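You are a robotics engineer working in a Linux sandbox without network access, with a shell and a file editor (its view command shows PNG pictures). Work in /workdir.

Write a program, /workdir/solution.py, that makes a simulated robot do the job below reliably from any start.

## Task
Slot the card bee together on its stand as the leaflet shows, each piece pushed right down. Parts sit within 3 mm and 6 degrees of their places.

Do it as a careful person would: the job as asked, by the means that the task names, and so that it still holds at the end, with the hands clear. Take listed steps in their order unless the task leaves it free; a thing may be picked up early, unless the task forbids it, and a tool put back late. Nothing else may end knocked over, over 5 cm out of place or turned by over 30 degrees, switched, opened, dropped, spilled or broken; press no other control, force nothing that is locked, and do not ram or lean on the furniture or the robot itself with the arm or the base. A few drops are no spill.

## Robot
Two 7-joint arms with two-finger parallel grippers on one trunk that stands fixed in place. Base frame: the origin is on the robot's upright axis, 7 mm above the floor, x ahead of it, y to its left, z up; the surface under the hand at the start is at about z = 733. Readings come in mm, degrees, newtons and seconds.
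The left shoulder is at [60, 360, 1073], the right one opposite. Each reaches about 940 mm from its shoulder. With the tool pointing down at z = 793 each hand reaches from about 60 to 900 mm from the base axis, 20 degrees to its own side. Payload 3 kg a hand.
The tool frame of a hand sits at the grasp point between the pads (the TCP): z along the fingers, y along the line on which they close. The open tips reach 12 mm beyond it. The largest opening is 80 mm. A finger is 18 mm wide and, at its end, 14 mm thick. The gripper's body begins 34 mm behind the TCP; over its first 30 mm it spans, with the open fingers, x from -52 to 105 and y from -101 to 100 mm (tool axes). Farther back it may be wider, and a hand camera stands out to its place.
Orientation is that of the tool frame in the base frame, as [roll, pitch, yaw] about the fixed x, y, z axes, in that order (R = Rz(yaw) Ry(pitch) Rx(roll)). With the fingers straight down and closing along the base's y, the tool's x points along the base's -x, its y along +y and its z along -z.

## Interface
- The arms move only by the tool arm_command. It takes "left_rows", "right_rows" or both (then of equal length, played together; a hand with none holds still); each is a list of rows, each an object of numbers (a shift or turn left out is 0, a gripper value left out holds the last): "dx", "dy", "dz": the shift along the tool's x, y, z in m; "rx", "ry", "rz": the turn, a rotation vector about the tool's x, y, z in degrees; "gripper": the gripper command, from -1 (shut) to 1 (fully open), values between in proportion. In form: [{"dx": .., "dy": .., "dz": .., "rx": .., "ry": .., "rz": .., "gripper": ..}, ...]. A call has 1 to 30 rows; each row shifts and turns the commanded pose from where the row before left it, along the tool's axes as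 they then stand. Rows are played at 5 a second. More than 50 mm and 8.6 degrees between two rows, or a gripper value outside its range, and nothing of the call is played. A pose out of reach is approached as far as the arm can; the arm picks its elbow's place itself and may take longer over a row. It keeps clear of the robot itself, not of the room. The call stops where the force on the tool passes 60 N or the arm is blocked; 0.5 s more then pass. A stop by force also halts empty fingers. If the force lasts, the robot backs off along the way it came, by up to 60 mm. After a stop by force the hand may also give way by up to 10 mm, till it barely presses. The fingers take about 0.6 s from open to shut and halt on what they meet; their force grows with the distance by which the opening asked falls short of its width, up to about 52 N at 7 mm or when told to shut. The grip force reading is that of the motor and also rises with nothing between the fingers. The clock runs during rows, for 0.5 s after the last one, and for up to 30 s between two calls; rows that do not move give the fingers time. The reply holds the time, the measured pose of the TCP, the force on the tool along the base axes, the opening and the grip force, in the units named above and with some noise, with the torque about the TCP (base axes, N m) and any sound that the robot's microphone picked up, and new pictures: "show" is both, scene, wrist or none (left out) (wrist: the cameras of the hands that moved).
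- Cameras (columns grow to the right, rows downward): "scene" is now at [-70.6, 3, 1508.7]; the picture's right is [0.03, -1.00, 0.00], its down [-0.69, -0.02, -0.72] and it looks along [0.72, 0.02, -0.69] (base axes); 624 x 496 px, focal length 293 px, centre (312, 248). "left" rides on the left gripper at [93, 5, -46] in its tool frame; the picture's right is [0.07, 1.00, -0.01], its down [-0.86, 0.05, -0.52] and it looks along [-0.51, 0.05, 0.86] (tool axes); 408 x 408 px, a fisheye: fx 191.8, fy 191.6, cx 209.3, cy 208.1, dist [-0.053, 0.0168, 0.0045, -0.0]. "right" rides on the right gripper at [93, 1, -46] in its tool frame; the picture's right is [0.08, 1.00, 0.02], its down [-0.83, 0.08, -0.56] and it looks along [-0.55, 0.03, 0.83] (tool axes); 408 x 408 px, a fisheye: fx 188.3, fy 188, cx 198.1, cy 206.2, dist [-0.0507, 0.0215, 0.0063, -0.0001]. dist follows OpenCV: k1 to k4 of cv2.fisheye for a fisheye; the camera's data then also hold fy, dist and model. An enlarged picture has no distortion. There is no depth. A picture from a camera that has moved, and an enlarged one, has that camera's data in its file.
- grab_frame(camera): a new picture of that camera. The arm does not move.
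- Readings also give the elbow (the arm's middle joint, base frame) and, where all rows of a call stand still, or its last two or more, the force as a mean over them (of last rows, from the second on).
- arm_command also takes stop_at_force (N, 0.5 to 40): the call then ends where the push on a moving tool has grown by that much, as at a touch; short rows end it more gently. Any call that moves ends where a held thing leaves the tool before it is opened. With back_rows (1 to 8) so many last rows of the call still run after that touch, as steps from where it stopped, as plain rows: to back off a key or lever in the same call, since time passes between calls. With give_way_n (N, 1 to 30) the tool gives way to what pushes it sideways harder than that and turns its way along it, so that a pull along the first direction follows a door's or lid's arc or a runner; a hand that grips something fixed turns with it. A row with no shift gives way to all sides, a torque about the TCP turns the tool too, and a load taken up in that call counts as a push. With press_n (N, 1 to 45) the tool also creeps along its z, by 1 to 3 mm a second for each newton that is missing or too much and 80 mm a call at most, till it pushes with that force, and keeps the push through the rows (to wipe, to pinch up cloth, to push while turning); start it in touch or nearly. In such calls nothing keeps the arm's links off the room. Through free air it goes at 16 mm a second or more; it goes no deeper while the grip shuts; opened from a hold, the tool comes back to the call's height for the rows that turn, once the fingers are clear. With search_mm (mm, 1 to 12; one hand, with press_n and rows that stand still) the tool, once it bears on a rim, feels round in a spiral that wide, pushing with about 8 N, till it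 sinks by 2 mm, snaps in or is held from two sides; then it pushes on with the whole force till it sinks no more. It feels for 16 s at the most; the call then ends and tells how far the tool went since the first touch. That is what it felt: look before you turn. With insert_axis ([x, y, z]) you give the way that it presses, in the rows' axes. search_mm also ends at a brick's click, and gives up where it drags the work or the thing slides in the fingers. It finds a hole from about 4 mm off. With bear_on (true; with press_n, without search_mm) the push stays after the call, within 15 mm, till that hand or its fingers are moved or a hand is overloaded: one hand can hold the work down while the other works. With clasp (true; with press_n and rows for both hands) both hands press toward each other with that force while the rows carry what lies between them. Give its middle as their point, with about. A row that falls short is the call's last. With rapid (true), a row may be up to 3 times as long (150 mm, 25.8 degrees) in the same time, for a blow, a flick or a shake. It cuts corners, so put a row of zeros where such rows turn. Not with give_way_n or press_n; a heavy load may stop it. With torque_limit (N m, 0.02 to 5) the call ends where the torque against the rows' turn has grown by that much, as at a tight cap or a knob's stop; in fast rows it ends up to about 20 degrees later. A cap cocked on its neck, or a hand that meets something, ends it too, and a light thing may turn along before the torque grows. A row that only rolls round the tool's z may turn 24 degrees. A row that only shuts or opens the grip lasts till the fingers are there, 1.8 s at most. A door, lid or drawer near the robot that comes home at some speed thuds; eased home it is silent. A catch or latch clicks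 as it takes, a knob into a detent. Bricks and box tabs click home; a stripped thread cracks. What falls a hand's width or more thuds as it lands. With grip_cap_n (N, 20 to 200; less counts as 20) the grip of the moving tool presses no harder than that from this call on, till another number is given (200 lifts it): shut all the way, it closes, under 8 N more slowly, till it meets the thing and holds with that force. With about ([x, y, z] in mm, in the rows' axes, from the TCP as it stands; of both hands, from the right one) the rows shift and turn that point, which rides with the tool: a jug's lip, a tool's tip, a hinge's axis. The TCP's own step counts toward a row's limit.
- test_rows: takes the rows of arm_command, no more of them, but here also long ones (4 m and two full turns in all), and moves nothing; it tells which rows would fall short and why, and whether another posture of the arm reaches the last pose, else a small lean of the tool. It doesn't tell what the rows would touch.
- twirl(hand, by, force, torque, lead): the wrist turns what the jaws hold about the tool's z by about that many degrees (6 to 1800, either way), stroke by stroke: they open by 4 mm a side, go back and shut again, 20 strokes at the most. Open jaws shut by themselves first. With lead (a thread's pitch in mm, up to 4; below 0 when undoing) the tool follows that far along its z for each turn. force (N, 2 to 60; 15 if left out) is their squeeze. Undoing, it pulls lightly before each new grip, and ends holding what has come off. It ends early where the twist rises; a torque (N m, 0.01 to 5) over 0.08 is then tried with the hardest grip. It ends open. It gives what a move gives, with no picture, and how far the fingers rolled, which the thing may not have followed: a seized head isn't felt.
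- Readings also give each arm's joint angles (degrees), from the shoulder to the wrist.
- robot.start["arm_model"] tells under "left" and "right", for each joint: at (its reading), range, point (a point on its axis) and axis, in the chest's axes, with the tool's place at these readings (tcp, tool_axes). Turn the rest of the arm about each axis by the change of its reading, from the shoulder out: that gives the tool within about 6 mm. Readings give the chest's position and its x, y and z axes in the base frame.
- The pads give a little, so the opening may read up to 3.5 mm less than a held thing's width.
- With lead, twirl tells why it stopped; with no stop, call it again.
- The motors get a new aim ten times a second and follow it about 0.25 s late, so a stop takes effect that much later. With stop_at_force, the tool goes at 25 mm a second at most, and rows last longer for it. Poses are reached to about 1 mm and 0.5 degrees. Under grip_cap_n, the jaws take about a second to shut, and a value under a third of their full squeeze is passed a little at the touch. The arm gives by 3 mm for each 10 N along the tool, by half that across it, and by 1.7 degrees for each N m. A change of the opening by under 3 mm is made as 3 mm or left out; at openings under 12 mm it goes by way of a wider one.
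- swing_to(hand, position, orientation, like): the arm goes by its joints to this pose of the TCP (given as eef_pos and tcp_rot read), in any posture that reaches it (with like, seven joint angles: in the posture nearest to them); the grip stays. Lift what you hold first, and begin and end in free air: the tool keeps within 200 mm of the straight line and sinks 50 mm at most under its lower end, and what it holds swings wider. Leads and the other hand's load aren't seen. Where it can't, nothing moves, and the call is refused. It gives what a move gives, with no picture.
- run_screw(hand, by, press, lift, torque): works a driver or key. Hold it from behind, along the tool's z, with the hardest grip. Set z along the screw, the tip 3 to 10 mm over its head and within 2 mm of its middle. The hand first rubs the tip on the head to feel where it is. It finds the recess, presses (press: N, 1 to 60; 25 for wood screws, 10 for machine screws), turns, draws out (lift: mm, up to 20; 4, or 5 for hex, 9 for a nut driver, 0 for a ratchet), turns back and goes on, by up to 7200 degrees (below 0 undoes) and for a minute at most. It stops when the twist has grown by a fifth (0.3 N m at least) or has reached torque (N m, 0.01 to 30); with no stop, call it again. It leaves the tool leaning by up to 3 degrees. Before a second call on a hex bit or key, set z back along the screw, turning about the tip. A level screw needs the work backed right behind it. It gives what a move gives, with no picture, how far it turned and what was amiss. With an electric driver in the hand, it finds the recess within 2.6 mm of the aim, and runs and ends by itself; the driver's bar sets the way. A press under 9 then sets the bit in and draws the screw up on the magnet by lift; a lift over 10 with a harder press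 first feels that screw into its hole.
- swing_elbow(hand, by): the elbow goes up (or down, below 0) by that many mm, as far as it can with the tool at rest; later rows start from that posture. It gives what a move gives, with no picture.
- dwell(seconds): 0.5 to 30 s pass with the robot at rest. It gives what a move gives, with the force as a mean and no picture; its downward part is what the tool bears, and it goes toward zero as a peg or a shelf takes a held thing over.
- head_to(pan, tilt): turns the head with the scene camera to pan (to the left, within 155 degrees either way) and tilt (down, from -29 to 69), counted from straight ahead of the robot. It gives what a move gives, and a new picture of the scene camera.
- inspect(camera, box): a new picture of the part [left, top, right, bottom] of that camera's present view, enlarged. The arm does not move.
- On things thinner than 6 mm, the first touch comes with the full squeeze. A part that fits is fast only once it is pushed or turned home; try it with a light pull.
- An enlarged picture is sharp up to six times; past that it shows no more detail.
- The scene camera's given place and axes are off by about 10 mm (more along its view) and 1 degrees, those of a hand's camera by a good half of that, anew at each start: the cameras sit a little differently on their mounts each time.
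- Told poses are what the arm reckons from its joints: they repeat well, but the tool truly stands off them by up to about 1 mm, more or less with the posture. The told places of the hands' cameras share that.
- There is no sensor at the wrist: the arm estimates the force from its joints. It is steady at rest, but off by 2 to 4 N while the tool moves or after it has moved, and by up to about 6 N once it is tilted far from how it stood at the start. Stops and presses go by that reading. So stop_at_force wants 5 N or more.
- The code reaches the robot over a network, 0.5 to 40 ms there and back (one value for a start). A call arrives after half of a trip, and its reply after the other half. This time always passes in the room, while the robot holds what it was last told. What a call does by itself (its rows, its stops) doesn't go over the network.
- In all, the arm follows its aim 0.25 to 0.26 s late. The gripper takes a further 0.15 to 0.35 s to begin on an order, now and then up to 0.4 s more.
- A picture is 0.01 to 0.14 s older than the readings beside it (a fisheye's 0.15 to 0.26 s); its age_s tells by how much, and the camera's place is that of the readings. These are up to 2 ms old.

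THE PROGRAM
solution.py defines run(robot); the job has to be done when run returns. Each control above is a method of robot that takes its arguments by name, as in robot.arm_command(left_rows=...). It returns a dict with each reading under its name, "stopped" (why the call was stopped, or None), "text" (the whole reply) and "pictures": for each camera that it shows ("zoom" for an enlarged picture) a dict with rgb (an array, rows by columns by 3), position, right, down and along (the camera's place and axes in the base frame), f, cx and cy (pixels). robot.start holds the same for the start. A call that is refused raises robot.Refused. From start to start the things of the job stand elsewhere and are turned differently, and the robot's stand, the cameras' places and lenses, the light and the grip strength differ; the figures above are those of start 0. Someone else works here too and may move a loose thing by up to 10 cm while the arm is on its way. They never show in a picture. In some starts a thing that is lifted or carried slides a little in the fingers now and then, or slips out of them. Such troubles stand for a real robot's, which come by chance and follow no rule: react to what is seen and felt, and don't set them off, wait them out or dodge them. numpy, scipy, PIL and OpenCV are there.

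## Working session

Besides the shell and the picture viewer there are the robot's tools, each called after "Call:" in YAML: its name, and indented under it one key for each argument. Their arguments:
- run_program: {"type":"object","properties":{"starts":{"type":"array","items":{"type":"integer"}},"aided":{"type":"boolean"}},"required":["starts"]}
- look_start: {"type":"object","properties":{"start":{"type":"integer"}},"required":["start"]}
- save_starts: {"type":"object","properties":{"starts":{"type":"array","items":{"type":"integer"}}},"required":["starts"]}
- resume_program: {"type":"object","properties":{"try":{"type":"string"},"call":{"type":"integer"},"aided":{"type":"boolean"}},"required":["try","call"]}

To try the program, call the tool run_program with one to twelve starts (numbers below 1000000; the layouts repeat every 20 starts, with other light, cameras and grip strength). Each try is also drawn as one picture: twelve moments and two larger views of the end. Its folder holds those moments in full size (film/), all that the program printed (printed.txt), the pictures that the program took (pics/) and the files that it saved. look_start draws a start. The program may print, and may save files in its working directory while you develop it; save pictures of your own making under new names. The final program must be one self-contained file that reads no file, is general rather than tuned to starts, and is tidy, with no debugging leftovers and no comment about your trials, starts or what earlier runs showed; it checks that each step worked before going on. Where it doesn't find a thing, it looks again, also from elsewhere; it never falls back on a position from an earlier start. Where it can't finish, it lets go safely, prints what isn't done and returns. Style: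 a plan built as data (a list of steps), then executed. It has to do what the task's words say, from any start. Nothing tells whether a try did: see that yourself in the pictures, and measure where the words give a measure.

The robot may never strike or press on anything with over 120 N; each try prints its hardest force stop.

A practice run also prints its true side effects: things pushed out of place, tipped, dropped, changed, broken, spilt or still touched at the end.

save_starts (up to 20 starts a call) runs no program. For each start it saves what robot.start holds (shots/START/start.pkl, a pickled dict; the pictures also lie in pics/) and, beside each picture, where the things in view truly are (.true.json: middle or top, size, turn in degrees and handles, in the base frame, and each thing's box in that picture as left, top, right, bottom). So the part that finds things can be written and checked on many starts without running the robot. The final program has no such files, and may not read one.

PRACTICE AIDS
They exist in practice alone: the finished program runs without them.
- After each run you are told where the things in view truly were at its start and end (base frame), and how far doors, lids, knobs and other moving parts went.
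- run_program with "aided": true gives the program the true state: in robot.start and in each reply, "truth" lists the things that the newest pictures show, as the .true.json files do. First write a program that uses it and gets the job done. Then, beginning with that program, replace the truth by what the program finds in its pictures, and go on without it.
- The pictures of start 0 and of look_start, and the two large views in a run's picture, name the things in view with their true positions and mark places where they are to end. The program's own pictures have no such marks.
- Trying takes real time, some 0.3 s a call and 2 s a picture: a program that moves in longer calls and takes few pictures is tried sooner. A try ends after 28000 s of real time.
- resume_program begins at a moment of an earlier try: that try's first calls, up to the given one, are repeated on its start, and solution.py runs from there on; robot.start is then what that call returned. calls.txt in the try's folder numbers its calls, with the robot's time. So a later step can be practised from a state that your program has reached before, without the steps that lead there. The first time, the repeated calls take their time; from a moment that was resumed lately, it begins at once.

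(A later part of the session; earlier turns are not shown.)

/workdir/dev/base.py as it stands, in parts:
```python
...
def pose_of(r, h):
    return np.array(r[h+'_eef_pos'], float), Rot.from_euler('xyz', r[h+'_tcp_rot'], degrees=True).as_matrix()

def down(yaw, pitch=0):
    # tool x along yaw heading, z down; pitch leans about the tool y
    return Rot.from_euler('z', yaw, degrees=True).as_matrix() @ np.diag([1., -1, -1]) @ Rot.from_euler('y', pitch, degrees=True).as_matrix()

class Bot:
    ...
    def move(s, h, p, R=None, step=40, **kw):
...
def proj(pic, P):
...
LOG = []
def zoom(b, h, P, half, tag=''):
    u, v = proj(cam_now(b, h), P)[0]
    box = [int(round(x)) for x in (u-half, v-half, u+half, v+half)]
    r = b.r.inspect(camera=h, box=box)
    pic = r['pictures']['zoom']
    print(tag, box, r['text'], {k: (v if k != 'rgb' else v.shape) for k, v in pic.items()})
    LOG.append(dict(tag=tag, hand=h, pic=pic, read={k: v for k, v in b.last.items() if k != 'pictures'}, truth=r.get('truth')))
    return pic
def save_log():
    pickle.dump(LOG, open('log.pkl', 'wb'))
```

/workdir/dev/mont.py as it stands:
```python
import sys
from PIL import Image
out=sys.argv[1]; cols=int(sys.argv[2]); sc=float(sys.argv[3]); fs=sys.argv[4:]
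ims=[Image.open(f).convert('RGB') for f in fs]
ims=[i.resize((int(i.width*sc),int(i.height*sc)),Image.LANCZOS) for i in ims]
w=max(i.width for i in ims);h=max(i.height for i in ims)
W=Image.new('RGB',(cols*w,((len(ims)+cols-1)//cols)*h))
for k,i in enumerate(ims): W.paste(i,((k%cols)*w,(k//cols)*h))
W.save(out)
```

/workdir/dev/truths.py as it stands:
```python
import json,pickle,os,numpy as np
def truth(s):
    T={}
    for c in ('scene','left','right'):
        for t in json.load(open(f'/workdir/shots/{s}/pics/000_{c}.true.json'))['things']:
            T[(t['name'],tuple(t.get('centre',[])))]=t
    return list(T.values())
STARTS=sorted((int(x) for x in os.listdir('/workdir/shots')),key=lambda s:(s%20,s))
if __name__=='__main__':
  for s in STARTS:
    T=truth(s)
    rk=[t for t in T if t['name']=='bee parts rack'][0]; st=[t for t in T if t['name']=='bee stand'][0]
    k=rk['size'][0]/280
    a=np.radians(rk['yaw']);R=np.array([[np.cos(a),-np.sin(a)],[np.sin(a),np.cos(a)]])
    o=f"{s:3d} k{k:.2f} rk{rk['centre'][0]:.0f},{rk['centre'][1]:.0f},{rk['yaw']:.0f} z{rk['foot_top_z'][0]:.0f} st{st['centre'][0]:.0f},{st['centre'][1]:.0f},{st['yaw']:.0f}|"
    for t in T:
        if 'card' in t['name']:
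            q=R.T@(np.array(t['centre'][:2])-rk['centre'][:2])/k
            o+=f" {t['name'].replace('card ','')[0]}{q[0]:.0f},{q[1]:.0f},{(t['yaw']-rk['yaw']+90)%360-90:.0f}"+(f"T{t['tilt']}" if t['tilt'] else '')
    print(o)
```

```bash
cd /workdir && cat >> dev/base.py <<'E'

def look_pose(P, heading, elev, dist, pitch=None):
    """heading: azimuth from target to camera (tool x heading)"""
    if pitch is None: pitch = (90-elev)-31
    R = down(heading, -pitch)
    a, e = np.radians(heading), np.radians(elev)
    C = np.array(P, float)+dist*np.array([np.cos(a)*np.cos(e), np.sin(a)*np.cos(e), np.sin(e)])
    return C-R@np.array([93, 0, -46.]), R
def grip(b, h, w, **kw):
    b.last = b.r.arm_command(**{h+'_rows': [{'gripper': max(-1, w/40-1)}]}, **kw)
    print('grip', w, b.last[h+'_grip_width'], b.last[h+'_finger_force'], b.last[h+'_ft_force'], b.last['stopped'])
E
sed -i "s/    print(tag, box, r\['text'\], .*/    print(tag, box, r['text'])/" dev/base.py
cat dev/base.py > solution.py; cat >> solution.py <<'E'

def run(robot):
    b = Bot(robot)
    T = robot.start['truth']
    g = lambda n: [t for t in T if t['name'] == n]
    P = np.array([450, 0, 860.])
    b.move('right', *look_pose(P, 270, 20, 290))
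    for n, depth in (('card bee body', 18), ('large black card disc', 14), ('yellow card disc', 12), ('small black card disc', 12), ('card wing', 12), ('card feeler piece', 10)):
        t = g(n)[0]; c = np.array(t['centre']); top = t['foot_top_z'][1]
        yaw = t['yaw']+(90 if t['size'][0] < 5 else 0)
        yaw = (yaw-60) % 180+60
        if 'feel' in n:
            c = c+20*down(yaw)[:, 0]
        # face views in the rack
        hd = (yaw+90-60) % 180+60
        b.move('left', *look_pose(t['centre'], hd, 35, 210))
        robot.dwell(seconds=0.5)
        zoom(b, 'left', t['centre'], 95 if 'body' in n else 40, n+' rack')
        b.move('left', [c[0], c[1], 880], down(yaw))
        grip(b, 'left', 13)
        b.move('left', [c[0], c[1], top-depth+12], step=10, show='wrist')
        grip(b, 'left', 0)
        b.move('left', [c[0], c[1], 940], step=10, show='wrist')
        off = top-depth+12-c[2]
        b.move('left', [P[0], P[1], 940], down(180))
        b.move('left', [P[0], P[1], P[2]+off], down(180))
        robot.dwell(seconds=0.5)
        if 'body' in n:
            zoom(b, 'right', P, 100, n)
            for dx in (-65, 0, 65): zoom(b, 'right', P+[dx, 0, 0], 34, n)
        else:
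            zoom(b, 'right', P+[20*('feel' in n), 0, 0], 33, n)
        zoom(b, 'left', P, 90, n+' own')
        b.move('left', [P[0], P[1], 940], down(180))
        b.move('left', [c[0], c[1], 940], down(yaw))
        b.move('left', [c[0], c[1], top-depth+12+25])
        b.move('left', [c[0], c[1], top-depth+12], step=4)
        grip(b, 'left', 13)
        b.move('left', [c[0], c[1], 900], step=15)
    # the gripper itself
    grip(b, 'left', 13)
    for yaw in (180, 90):
        b.move('left', [P[0], P[1], 900], down(yaw))
        robot.dwell(seconds=0.5)
        zoom(b, 'right', [P[0], P[1], 915], 33, 'finger')
        zoom(b, 'right', [P[0], P[1], 950], 90, 'hand')
    save_log()
E
```

```text
(no output)
```

Call:
run_program:
  starts: [13]
  aided: true

```text
start 13: the program ran to its end; ended at 168 s after 127 calls; force stops 0; side effects: none; picture: runs/007_start13/film.png
truly, at the start (base frame, mm): bee stand middle [629.0, -161.0, 747.0], turned -76.0 degrees; card bee body middle [686.0, 142.0, 781.0], turned -78.0 degrees; small black card disc middle [528.0, 176.0, 763.0], turned 110.0 degrees; yellow card disc middle [549.0, 105.0, 769.0], turned 119.0 degrees; large black card disc middle [542.0, 136.0, 773.0], turned 110.0 degrees; yellow card disc middle [585.0, 4.0, 769.0], turned 103.0 degrees; small black card disc middle [565.0, 66.0, 763.0], turned 110.0 degrees; card wing middle [620.0, 189.0, 778.0], turned -70.0 degrees; card wing middle [647.0, 114.0, 778.0], turned -70.0 degrees; card feeler piece middle [656.0, 13.0, 769.0], turned 112.0 degrees; bee leaflet middle [896.0, -116.0, 865.0], turned -93.0 degrees; bee parts rack middle [616.0, 103.0, 743.0], turned -70.0 degrees; crimper frame middle [840.0, -218.0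, 1413.0], turned -88.0 degrees
truly, at the end (base frame, mm): bee stand middle [629.0, -161.0, 747.0], turned -76.0 degrees; card bee body middle [686.0, 142.0, 781.0], turned -78.0 degrees; small black card disc middle [529.0, 177.0, 763.0], turned 110.0 degrees; yellow card disc middle [550.0, 106.0, 769.0], turned 119.0 degrees; large black card disc middle [544.0, 135.0, 773.0], turned 110.0 degrees; yellow card disc middle [586.0, 5.0, 769.0], turned 103.0 degrees; small black card disc middle [566.0, 66.0, 763.0], turned 110.0 degrees; card wing middle [622.0, 191.0, 778.0], turned -70.0 degrees; card wing middle [649.0, 115.0, 778.0], turned -70.0 degrees; card feeler piece middle [656.0, 14.0, 769.0], turned 112.0 degrees; bee parts rack middle [618.0, 104.0, 743.0], turned -70.0 degrees
 23.1, 32.3, 119.1, -18.2, 42.5, -40.8]
move left [630.4  76.4 885.3] err [-0.2  0.1 -0.9] [0.06 0.12 0.06] None [-0.6, -1.1, 0.9] [-16.5, 32.8, 41.0, 120.6, -7.8, 18.1, -44.0]
card feeler piece rack [174, 133, 254, 213] 4.76 times; it has an f, cx and cy of its own
move left [637.5   5.5 880. ] err [ 0.4 -0.3 -0.5] [ 0.22 -0.02  0.2 ] None [-0.9, -1.7, -0.4] [27.6, 35.5, 4.5, 96.7, -3.7, 48.0, 56.0]
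grip 13 12.7 0.1 [-0.8, -1.2, -0.3] None
move left [637.5   5.5 800. ] err [-0.4  0.8 -1.1] [ 0.13 -0.06  0.  ] None [0.5, -0.9, 1.4] [28.1, 43.7, 3.8, 96.0, -4.3, 40.5, 56.2]
grip 0 1.9 46.7 [0.7, -0.8, 1.3] None
move left [637.5   5.5 940. ] err [-0.5  0.1 -1.5] [ 0.13 -0.06  0.  ] None [0.8, -1.3, 0.1] [27.7, 30.3, 4.6, 95.7, -3.0, 54.2, 55.4]
move left [450.   0. 940.] err [-0.8  0.6 -1.3] [ 0.1  0.1 -0. ] None [-0.9, -1.0, 0.3] [30.6, 7.7, 12.1, 130.3, -2.3, 42.3, 44.3]
move left [450.   0. 891.] err [-0.2  0.  -1.5] [-0.   0.1  0. ] None [-0.2, -0.7, 1.2] [31.0, 13.6, 11.5, 131.2, -4.5, 35.7, 45.9]
card feeler piece [148, 172, 214, 238] 5.96 times; it has an f, cx and cy of its own
card feeler piece own [118, 147, 298, 327] 1.70 times; it has an f, cx and cy of its own
move left [450.   0. 940.] err [-0.1  0.  -0.9] [ 0.1  0.2 -0. ] None [-0.4, -0.3, -0.2] [30.4, 7.8, 12.3, 130.1, -2.4, 42.4, 44.4]
move left [637.5   5.5 940. ] err [-0.1 -0.2 -0.7] [ 0.04 -0.09  0.1 ] None [-0.9, -1.5, 0.8] [27.2, 30.3, 5.1, 95.8, -3.2, 54.0, 55.6]
move left [637.5   5.5 825. ] err [ 0.5  0.3 -0.6] [ 0.04 -0.09  0.1 ] None [0.4, -0.4, 0.1] [27.8, 40.9, 4.2, 96.6, -4.2, 42.5, 56.1]
move left [637.5   5.5 800. ] err [-0.2  0.5 -0.9] [ 0.04 -0.09  0.1 ] None [-0.2, -0.6, 0.9] [28.0, 43.6, 3.9, 96.1, -4.3, 40.4, 56.2]
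grip 13 13.0 0.1 [-0.3, -0.8, 1.0] None
move left [637.5   5.5 900. ] err [ 0.   0.5 -0.7] [ 0.04 -0.09  0.1 ] None [-0.2, -0.9, 0.3] [27.6, 33.5, 4.5, 96.8, -3.4, 49.8, 55.6]
grip 13 13.0 0.0 [-0.3, -0.9, 0.7] None
move left [450.   0. 900.] err [-0.6  0.6 -1.3] [-0.1 -0.1 -0.2] None [0.6, -1.1, 0.7] [30.6, 12.3, 11.9, 131.4, -4.2, 36.6, 45.4]
finger [164, 207, 230, 273] 5.73 times; it has an f, cx and cy of its own
hand [109, 174, 289, 354] 1.47 times; it has an f, cx and cy of its own
move left [450.   0. 900.] err [ 0.1 -0.3 -1.1] [ 0.2 -0.1 -0.2] None [0.0, -0.4, 0.7] [19.6, 13.3, 22.9, 130.9, -8.9, 37.3, -41.1]
finger [164, 207, 230, 273] 5.73 times; it has an f, cx and cy of its own
hand [109, 174, 289, 354] 1.47 times; it has an f, cx and cy of its own
```

```bash
cd /workdir; grep -E "^grip 0" runs/007_start13/printed.txt; python3 dev/mont.py pics/m.png 5 0.98 $(ls runs/007_start13/pics/*zoom.png)
```

```text
grip 0 1.9 47.0 [0.3, -1.3, 2.6] None
grip 0 2.4 47.5 [0.3, -1.3, 0.7] None
grip 0 2.4 47.4 [0.6, -0.2, 0.8] None
grip 0 2.4 46.3 [0.3, -1.3, 0.5] None
grip 0 2.7 46.5 [0.6, -0.8, 0.4] None
grip 0 1.9 46.7 [0.7, -0.8, 1.3] None
```

View /workdir/pics/m.png

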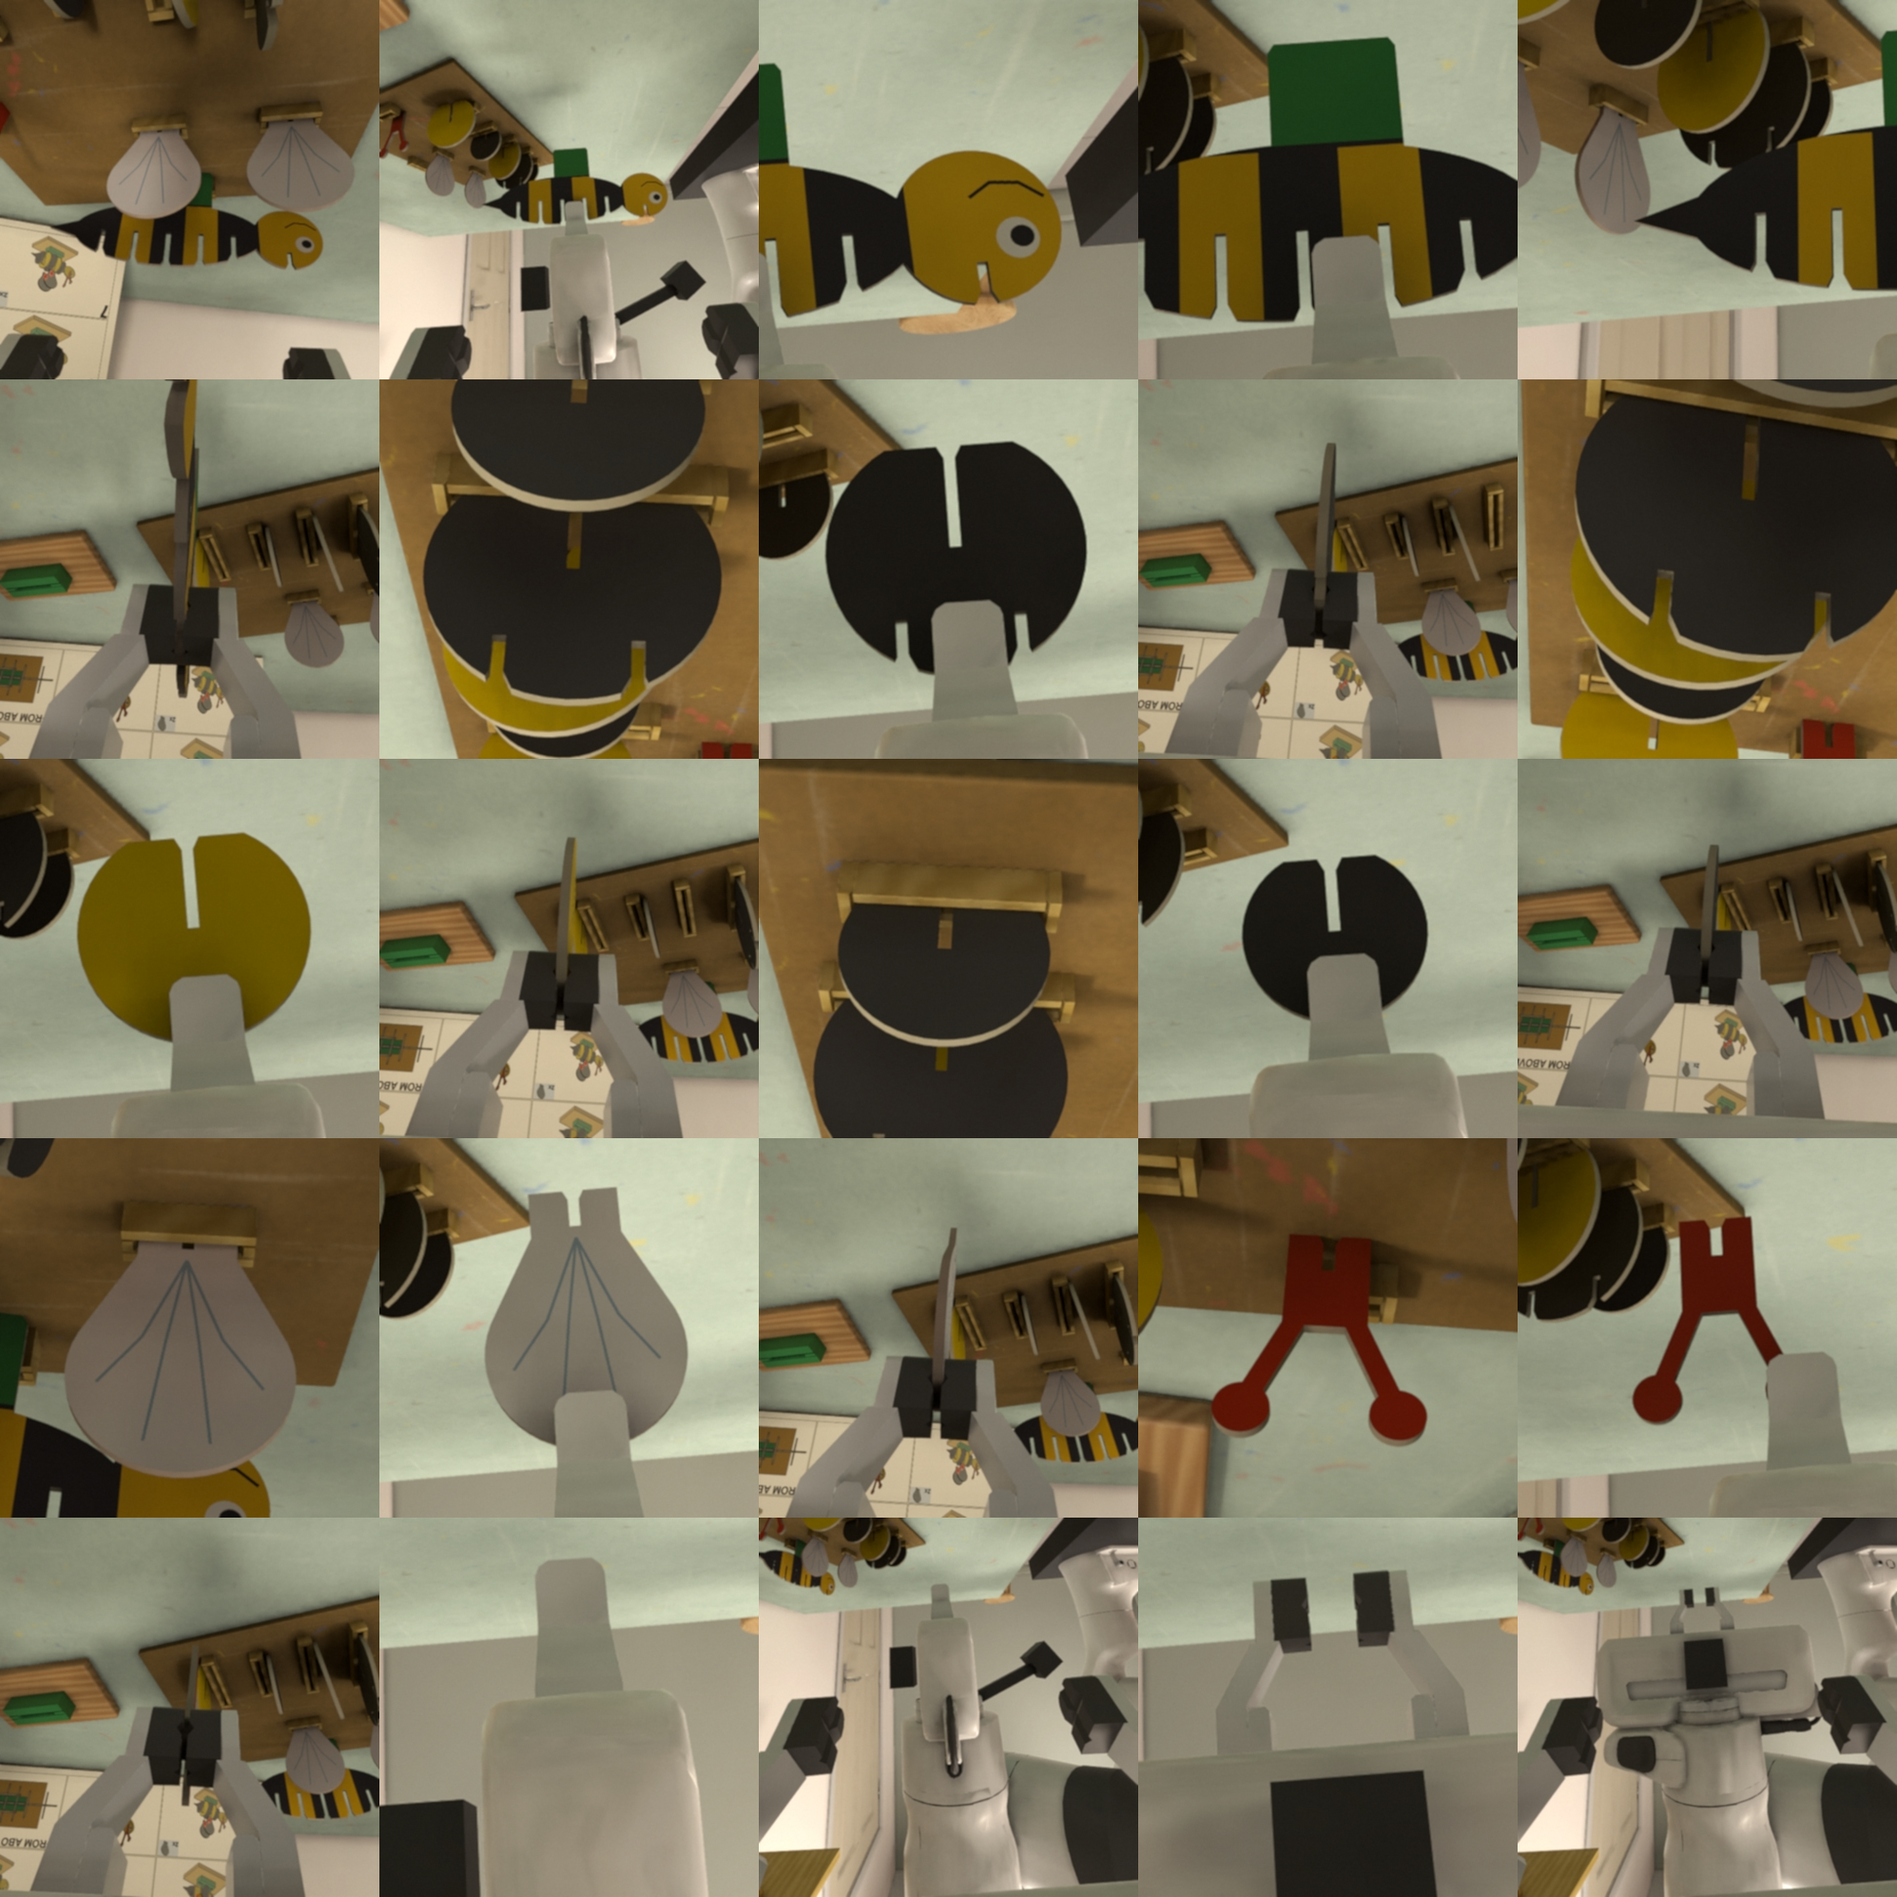

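```bash
cd /workdir && cat > dev/sizes.py <<'E'
from truths import *
import collections
D=collections.defaultdict(list)
for s in range(20):
    T=truth(s); seen={}
    for t in T:
        if 'card' in t['name'] or t['name'] in('bee stand','bee parts rack'): seen[t['name']]=t
    k=(seen['bee parts rack']['size'][0]+seen['bee parts rack']['size'][1]+seen['bee stand']['size'][0]+seen['bee stand']['size'][1])/(280+235+140+90)
    for n,t in seen.items(): D[n].append(list(np.array(t['size'])/k)+[(t['foot_top_z'][1]-t['foot_top_z'][0])/k,(t['foot_top_z'][0]-seen['bee stand']['foot_top_z'][0])/k,(t['centre'][2]-seen['bee stand']['foot_top_z'][0])/k])
    print(s,round(k,4),end='; ')
print()
for n,v in D.items(): print(n,np.mean(v,0).round(2),np.std(v,0).round(2))
E
cd dev; python3 sizes.py; cat > rect.py <<'E'
from base import *
L=pickle.load(open('../runs/007_start13/log.pkl','rb'))
k=0.9383
def rect(e,x0,x1,z0,z1,res=8):
    p,R=pose_of(e['read'],'left')
    xs=np.arange(x0,x1,1/res); zs=np.arange(z1,z0,-1/res)
    X,Z=np.meshgrid(xs,zs)
    P=p+(k*X.ravel()[:,None]*(-R[:,0])+k*Z.ravel()[:,None]*(-R[:,2]))-1.4*R[:,1]
    uv=proj(e['pic'],P).reshape(*X.shape,2).astype(np.float32)-0.5
    im=cv2.remap(e['pic']['rgb'],uv[...,0],uv[...,1],cv2.INTER_CUBIC)
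    im=(255*(im/255.)**0.7).astype(np.uint8)
    for x in range(int(np.ceil(x0/10))*10,x1,10):
        c=int((x-x0)*res); im[:,c]=im[:,c]//2+np.array([0,0,127],np.uint8); cv2.putText(im,str(x),(c+2,12),0,0.4,(255,0,0))
    for z in range(int(np.ceil(z0/10))*10+10,z1,10):
        c=int((z1-z)*res); im[c]=im[c]//2+np.array([0,0,127],np.uint8); cv2.putText(im,str(z),(2,c-2),0,0.4,(255,0,0))
    return im
if __name__=='__main__':
    print([(i,e['tag']) for i,e in enumerate(L)])
    a=np.hstack([rect(L[2],-110,-40,-75,25),rect(L[3],-40,50,-75,25),rect(L[4],50,120,-75,25)])
    b=np.hstack([rect(L[7],-40,50,-90,10),rect(L[16],-30,40,-90,10),rect(L[19],-10,60,-90,10)])
    cv2.imwrite('../pics/m.png',np.vstack([a,b])[...,::-1])
E
python3 rect.py
```

```text
0 0.9423; 1 0.9785; 2 0.9638; 3 0.9638; 4 1.0134; 5 0.9289; 6 1.004; 7 1.0711; 8 0.9302; 9 0.9745; 10 0.9356; 11 0.9705; 12 1.0591; 13 0.9383; 14 0.9597; 15 0.9879; 16 0.9866; 17 1.0362; 18 0.9973; 19 1.0094; 
bee stand [139.94  89.97  32.01  32.06   0.    16.08] [0.24 0.29 0.25 0.32 0.   0.39]
card bee body [202.08   3.06  87.99  87.78   8.15  52.01] [0.34 0.12 0.26 0.37 0.31 0.44]
small black card disc [ 3.06 53.79 50.18 50.07  8.15 33.03] [0.12 0.3  0.29 0.33 0.31 0.36]
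yellow card disc [ 3.06 67.78 63.1  63.05  8.15 39.69] [0.12 0.27 0.31 0.32 0.31 0.42]
large black card disc [ 3.06 76.03 70.58 70.47  8.15 43.36] [0.12 0.28 0.32 0.4  0.31 0.51]
card wing [57.76  3.06 79.99 82.18  7.89 48.91] [0.3  0.12 0.24 0.44 0.47 0.45]
card feeler piece [ 3.06 51.96 62.03 62.03  8.15 39.04] [0.12 0.28 0.31 0.33 0.31 0.39]
bee parts rack [280.09 235.    23.92  24.03   0.    12.07] [0.24 0.32 0.31 0.47 0.   0.41]
[(0, 'card bee body rack'), (1, 'card bee body'), (2, 'card bee body'), (3, 'card bee body'), (4, 'card bee body'), (5, 'card bee body own'), (6, 'large black card disc rack'), (7, 'large black card disc'), (8, 'large black card disc own'), (9, 'yellow card disc rack'), (10, 'yellow card disc'), (11, 'yellow card disc own'), (12, 'small black card disc rack'), (13, 'small black card disc'), (14, 'small black card disc own'), (15, 'card wing rack'), (16, 'card wing'), (17, 'card wing own'), (18, 'card feeler piece rack'), (19, 'card feeler piece'), (20, 'card feeler piece own'), (21, 'finger'), (22, 'hand'), (23, 'finger'), (24, 'hand')]
```

View /workdir/pics/m.png

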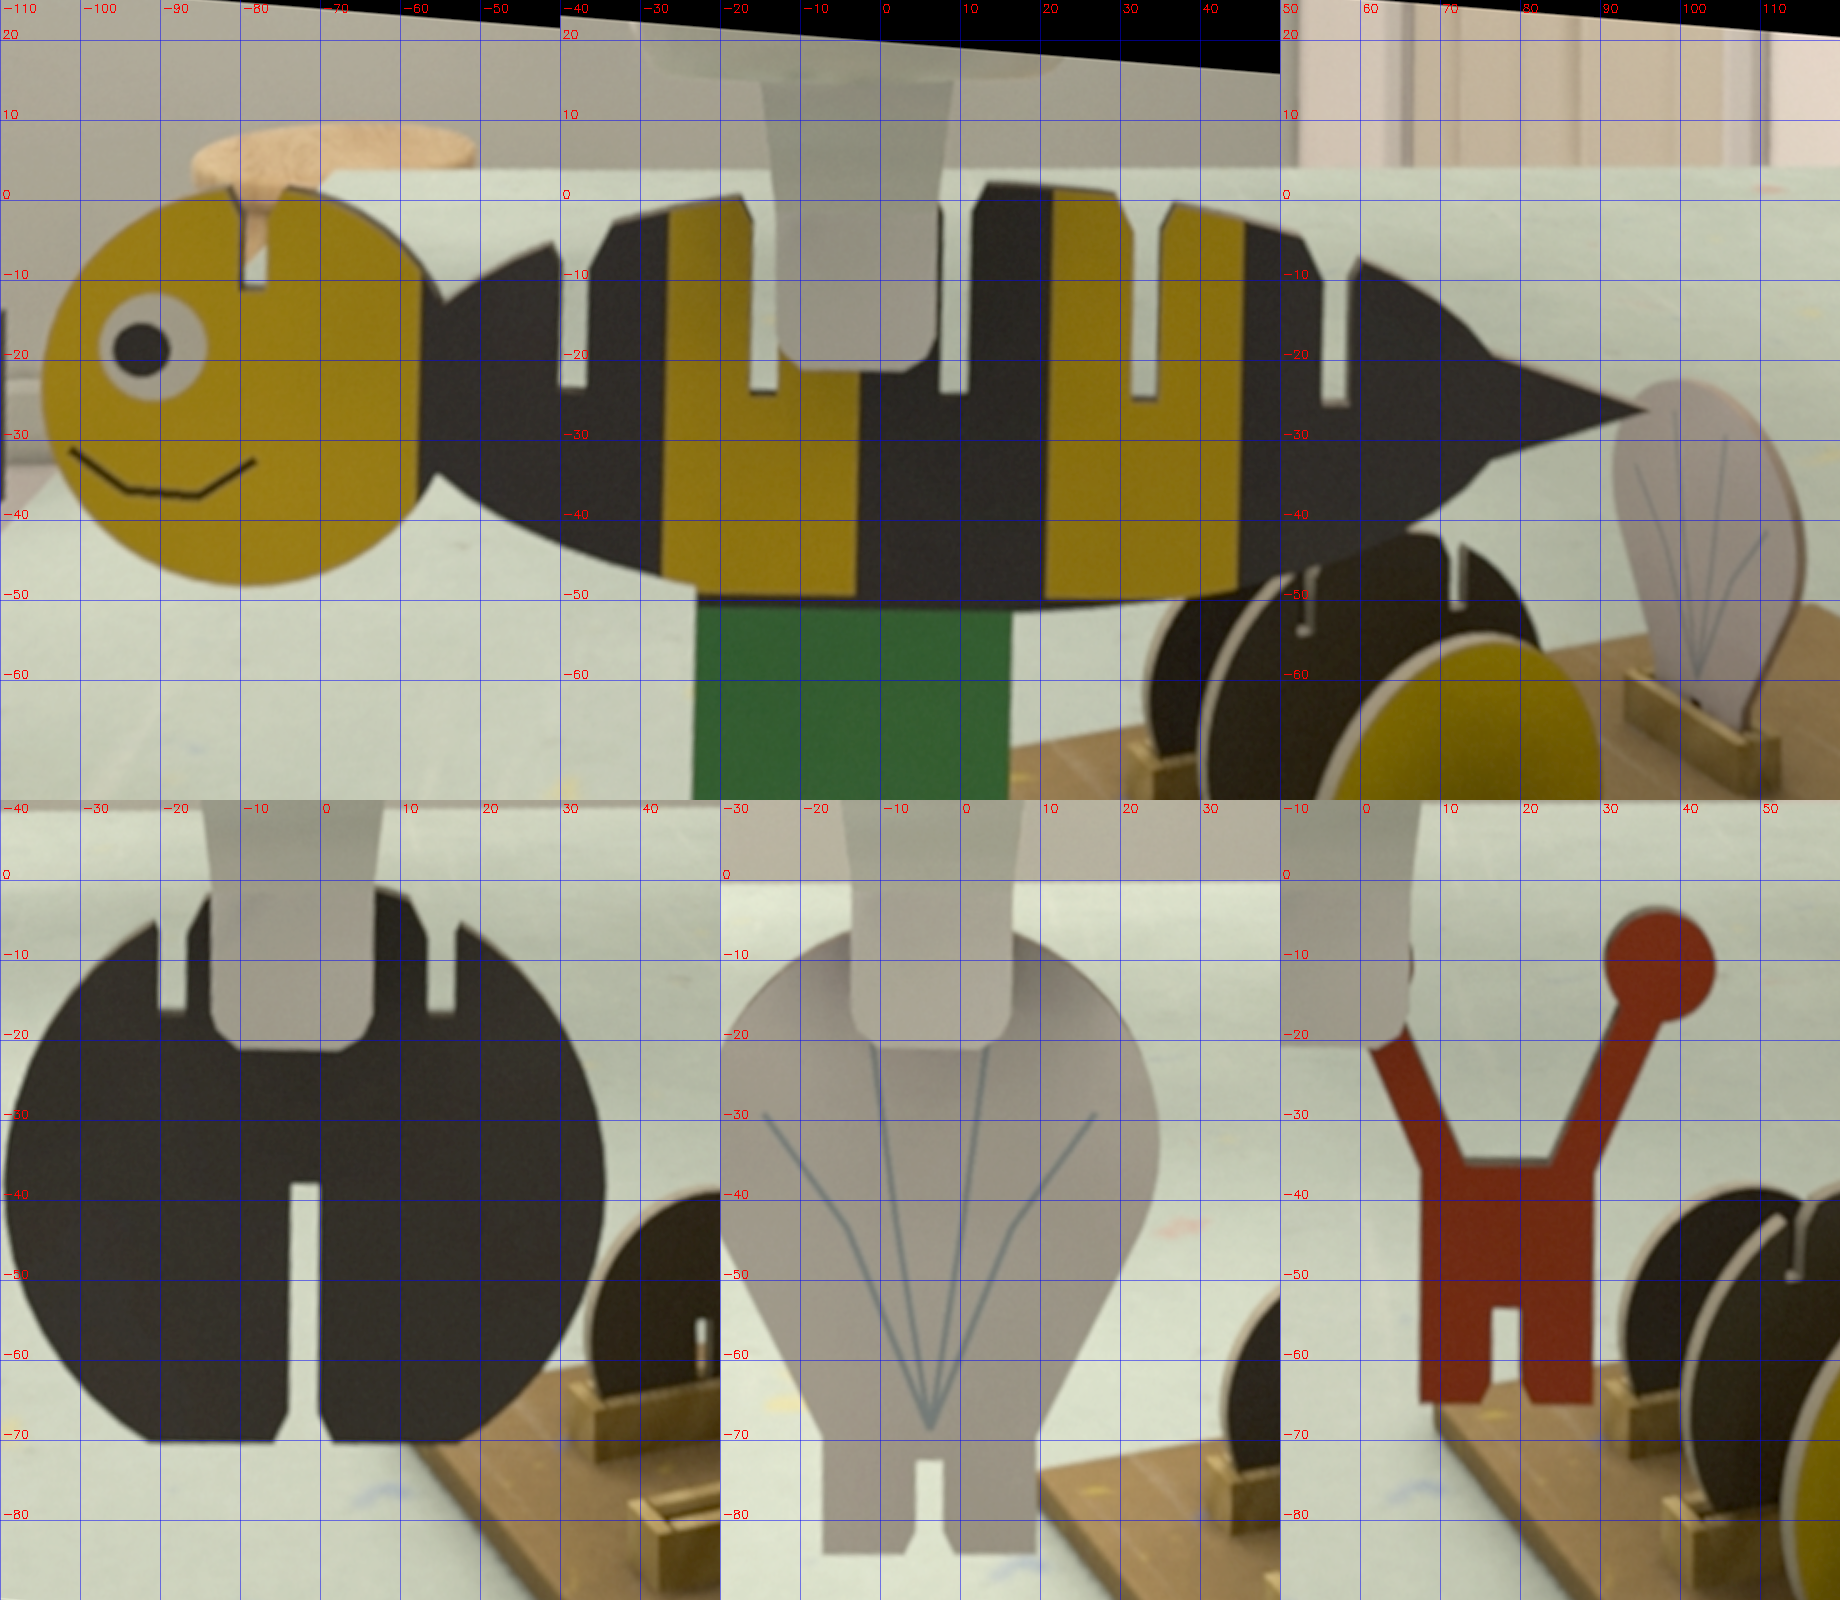

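```bash
cd /workdir/dev && cat > r2.py <<'E'
from base import *
L=pickle.load(open('../runs/007_start13/log.pkl','rb'))
def rect(e,x0,x1,z0,z1,off,res=10):
    p,R=pose_of(e['read'],'left')
    xs=np.arange(x0,x1,1/res); zs=np.arange(z1,z0,-1/res)
    X,Z=np.meshgrid(xs,zs)
    P=p+np.stack([X.ravel(),0*X.ravel()-off,Z.ravel()],-1)
    uv=proj(e['pic'],P).reshape(*X.shape,2).astype(np.float32)-0.5
    im=cv2.remap(e['pic']['rgb'],uv[...,0],uv[...,1],cv2.INTER_CUBIC)
    im=np.clip((im-90.)*3,0,255).astype(np.uint8)
    for x in range(int(np.ceil(x0/10))*10,x1,10):
        c=int((x-x0)*res); im[:,c]=im[:,c]//2+np.array([0,0,127],np.uint8); cv2.putText(im,str(x),(c+2,12),0,0.4,(255,0,0))
    for z in range(int(np.ceil(z0/10))*10+10,z1,10):
        c=int((z1-z)*res); im[c]=im[c]//2+np.array([0,0,127],np.uint8); cv2.putText(im,str(z),(2,c-2),0,0.4,(255,0,0))
    return im
cv2.imwrite('../pics/m.png',rect(L[23],-45,40,-30,30,9)[...,::-1])
E
python3 r2.py; cd ..; cat dev/base.py > solution.py; cat >> solution.py <<'E'

def Rz(a): return Rot.from_euler('z', a, degrees=True).as_matrix()
def run(robot):
    b = Bot(robot)
    T = robot.start['truth']
    g = lambda n, T=T: [t for t in T if t['name'] == n]
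    rk = g('bee parts rack')[0]; k = sum(rk['size'][:2])/515; z0 = rk['foot_top_z'][0]
    st = g('bee stand')[0]; S = np.array([*st['centre'][:2], z0]); sy = st['yaw']
    B = S+Rz(sy)@np.array([12, 0, 12+61])*k
    h = 'left'
    b.move('right', *look_pose(B, 240, 25, 330))
    plan = [('card bee body', 0, (0, 0, 0), 0, -12, 10, 61, 22),
            ('large black card disc', 0, (0, 0, 0), 90, 14, 19, 32.68, 62),
            ('yellow card disc', 0, (-24, 0, 0), 90, 14, 17, 29.24, 57),
            ('yellow card disc', 1, (24, 0, 0), 90, 14, 17, 29.24, 57),
            ('small black card disc', 0, (-48, 0, 0), 90, 14, 13, 23.22, 46),
            ('small black card disc', 1, (48, 0, 0), 90, 14, 13, 23.22, 46),
            ('card feeler piece', 0, (-88, 0, 12), 90, 17, 30, 12, 27),
            ('card wing', 0, (0, 17, 22), 0, 0, 50, 12, 27),
            ('card wing', 1, (0, -17, 22), 0, 0, 50, 12, 27)]
    for n, i, seat, turn, gx, gz, foot, lead in plan:
        print('=====', n)
        t = g(n)[i]; c = np.array([*t['centre'][:2], z0+(8+foot)*k])
        yaw = t['yaw']+(90 if t['size'][0] < 5 else 0)
        if 'body' in n:
            c += Rz(yaw)@np.array([14, 0, 0])*k; gx = -gx
        yaw = (yaw-60) % 180+60
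        p = c+Rz(yaw)@np.array([gx*k, 0, gz*k+12])
        b.move(h, [p[0], p[1], z0+170], down(yaw))
        grip(b, h, 13)
        b.move(h, p, step=10)
        grip(b, h, 0)
        b.move(h, [p[0], p[1], z0+260], step=15)
        yaw = (sy+turn-60) % 180+60
        q = B+Rz(sy)@np.array(seat)*k+Rz(yaw)@np.array([gx*k, 0, gz*k+12])
        b.move(h, [q[0], q[1], z0+260], down(yaw))
        b.move(h, q+[0, 0, lead*k+3], step=20)
        zoom(b, 'right', q+[0, 0, 0], 35, n)
        zoom(b, 'left', B+Rz(sy)@np.array(seat)*k, 70, n)
        r = b.move(h, q-[0, 0, 3], step=3, stop_at_force=12)
        print([l for l in r['text'].split('\n') if not l.startswith(('right', 'chest', 'head'))])
        print('lack', pose_of(r, h)[0]-q)
        zoom(b, 'right', q+[0, 0, 0], 35, n)
        grip(b, h, 8)
        b.cmd[h] = pose_of(b.last, h)
        b.move(h, [*b.cmd[h][0][:2], z0+200], step=12)
        zoom(b, 'right', B, 50, n)
        print([(t['name'], (Rz(-sy)@(t['centre']-S)/k).round(1), t['yaw'], t['tilt']) for t in LOG[-1]['truth'] if t['name'] in (n, 'bee stand')])
    save_log()
E
```

```text
(no output)
```

View /workdir/pics/m.png

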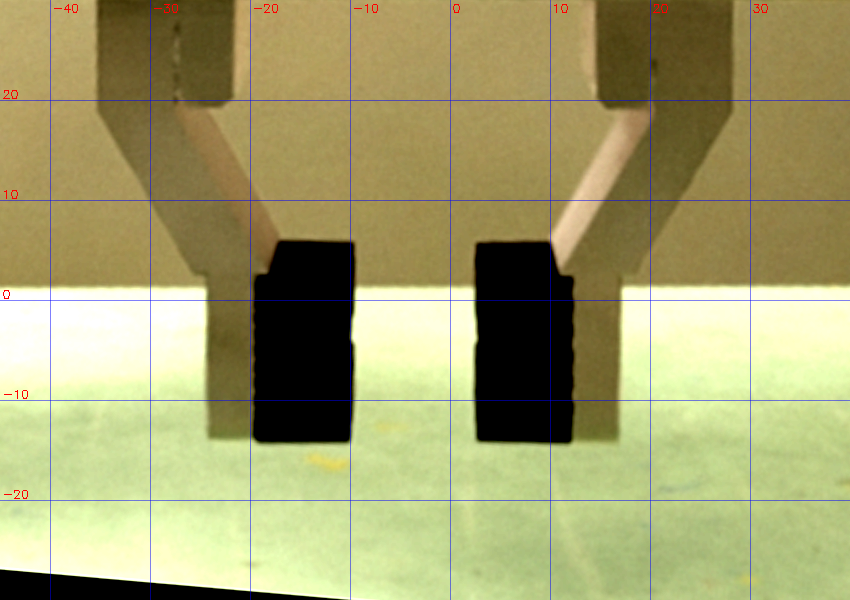

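Call:
run_program:
  starts: [13]
  aided: true

```text
start 13: the program ran to its end; ended at 202 s after 127 calls; force stops 0; side effects: none; picture: runs/008_start13/film.png
truly, at the start (base frame, mm): bee stand middle [629.0, -161.0, 747.0], turned -76.0 degrees; card bee body middle [686.0, 142.0, 781.0], turned -78.0 degrees; small black card disc middle [528.0, 176.0, 763.0], turned 110.0 degrees; yellow card disc middle [549.0, 105.0, 769.0], turned 119.0 degrees; large black card disc middle [542.0, 136.0, 773.0], turned 110.0 degrees; yellow card disc middle [585.0, 4.0, 769.0], turned 103.0 degrees; small black card disc middle [565.0, 66.0, 763.0], turned 110.0 degrees; card wing middle [620.0, 189.0, 778.0], turned -70.0 degrees; card wing middle [647.0, 114.0, 778.0], turned -70.0 degrees; card feeler piece middle [656.0, 13.0, 769.0], turned 112.0 degrees; bee leaflet middle [896.0, -116.0, 865.0], turned -93.0 degrees; bee parts rack middle [616.0, 103.0, 743.0], turned -70.0 degrees; crimper frame middle [840.0, -218.0, 1413.0], turned -88.0 degrees
truly, at the end (base frame, mm): bee stand middle [624.0, -171.0, 747.0], turned -76.0 degrees; card bee body middle [625.0, -170.0, 787.0], turned -76.0 degrees; small black card disc middle [618.0, -138.0, 804.0], turned 103.0 degrees; yellow card disc middle [539.0, 128.0, 751.0], turned 110.0 degrees; large black card disc middle [629.0, -182.0, 805.0], turned 104.0 degrees; yellow card disc middle [578.0, -57.0, 740.0], turned 110.0 degrees; small black card disc middle [572.0, 45.0, 749.0], turned -70.0 degrees; card wing middle [654.0, -136.0, 747.0], turned 179.0 degrees; card wing middle [547.0, -157.0, 742.0], turned 136.0 degrees; card feeler piece middle [610.0, -101.0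, 832.0], turned 104.0 degrees; bee leaflet middle [896.0, -116.0, 865.0], turned -93.0 degrees; bee parts rack middle [616.0, 105.0, 743.0], turned -70.0 degrees
8 times; it has an f, cx and cy of its own
grip 8 7.6 0.1 [0.2, -1.0, 0.7] None
move left [ 648.9 -169.5  932. ] err [ -1.8   1.3 -11.4] [ 0.07  0.53 -0.1 ] None [-0.9, -0.4, 0.3] [32.8, 59.7, 18.8, 49.4, -16.8, 73.2, -28.6]
card wing [144, 155, 244, 255] 3.85 times; it has an f, cx and cy of its own
[('bee stand', array([ 8.3,  2.3, 16. ]), -75.0, 0), ('card wing', array([-18.1,  33. ,  42.6]), -171.0, 85), ('card wing', array([-281.4,   89.9,   48.9]), -70.0, 0)]
===== card wing
move left [647. 114. 902.] err [ -1.    0.9 -11.1] [-0.17  0.47 -0.4 ] None [0.2, -1.0, 1.0] [5.9, 29.1, 18.1, 107.5, -11.6, 45.7, -40.3]
grip 13 12.4 0.0 [-0.3, -0.3, 1.3] None
move left [647.  114.  809.8] err [ -1.6   1.2 -10.6] [0.15 0.48 0.  ] None [-0.5, -0.9, 1.2] [8.3, 39.0, 14.9, 106.4, -15.5, 37.1, -37.5]
grip 0 2.7 47.3 [-0.1, -1.0, 1.5] None
move left [647. 114. 992.] err [ -0.7   1.  -10.6] [0.15 0.48 0.  ] None [-0.1, 0.0, -2.0] [4.9, 21.4, 19.7, 104.4, -8.4, 56.1, -41.9]
move left [ 616.2 -175.8  992. ] err [ -1.4   0.7 -11.9] [ 0.17  0.56 -0.1 ] None [-0.2, -0.9, 0.0] [32.1, 50.8, 21.2, 57.1, -16.6, 75.2, -25.7]
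move left [ 616.2 -175.8  908.6] err [ -1.8   1.  -10.8] [ 0.1   0.44 -0.1 ] None [-0.3, -0.9, 1.0] [31.9, 54.8, 20.1, 62.3, -17.6, 66.0, -24.9]
card wing [170, 213, 240, 283] 5.22 times; it has an f, cx and cy of its own
card wing [144, 123, 284, 263] 2.58 times; it has an f, cx and cy of its own
move left [ 616.2 -175.8  877.3] err [-0.8  0.1 -3.8] [-0.39  0.32 -0.1 ] None [-0.6, -0.5, 12.6] [31.9, 56.7, 19.7, 62.6, -17.8, 63.4, -24.8]
['clock: 198.5', 'left_eef_pos: [615.4, -175.7, 873.5]', 'left_tcp_rot: [-179.6, 0.3, 103.9]', 'left_ft_force: [-0.6, -0.5, 12.6]', 'left_moment: [0.03, 0.26, -0.08]', 'left_grip_width: 2.7', 'left_finger_force: 47.4', 'left_joint angles: [31.9, 56.7, 19.7, 62.6, -17.8, 63.4, -24.8]', 'left_elbow: [306.0, 174.0, 1181.9]', "left joints allow a turn about the tool's z of: [190.0, -160.0]"]
lack [-0.82619249  0.10778822 -6.77184466]
card wing [170, 213, 240, 283] 5.22 times; it has an f, cx and cy of its own
grip 8 7.8 0.8 [-0.9, -1.5, 0.8] None
move left [ 615.5 -176.   932. ] err [ -1.2   0.7 -10.6] [ 0.75 -0.12  0.  ] None [0.2, -1.0, -0.5] [31.9, 53.2, 20.2, 61.5, -17.0, 68.2, -25.2]
card wing [144, 155, 244, 255] 3.85 times; it has an f, cx and cy of its own
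[('bee stand', array([ 9. , -7.7, 16. ]), -76.0, 0), ('card wing', array([-19.4,  32.2,  16. ]), 179.0, 90), ('card wing', array([-25.2, -83.6,  10.6]), 136.0, 82)]
```

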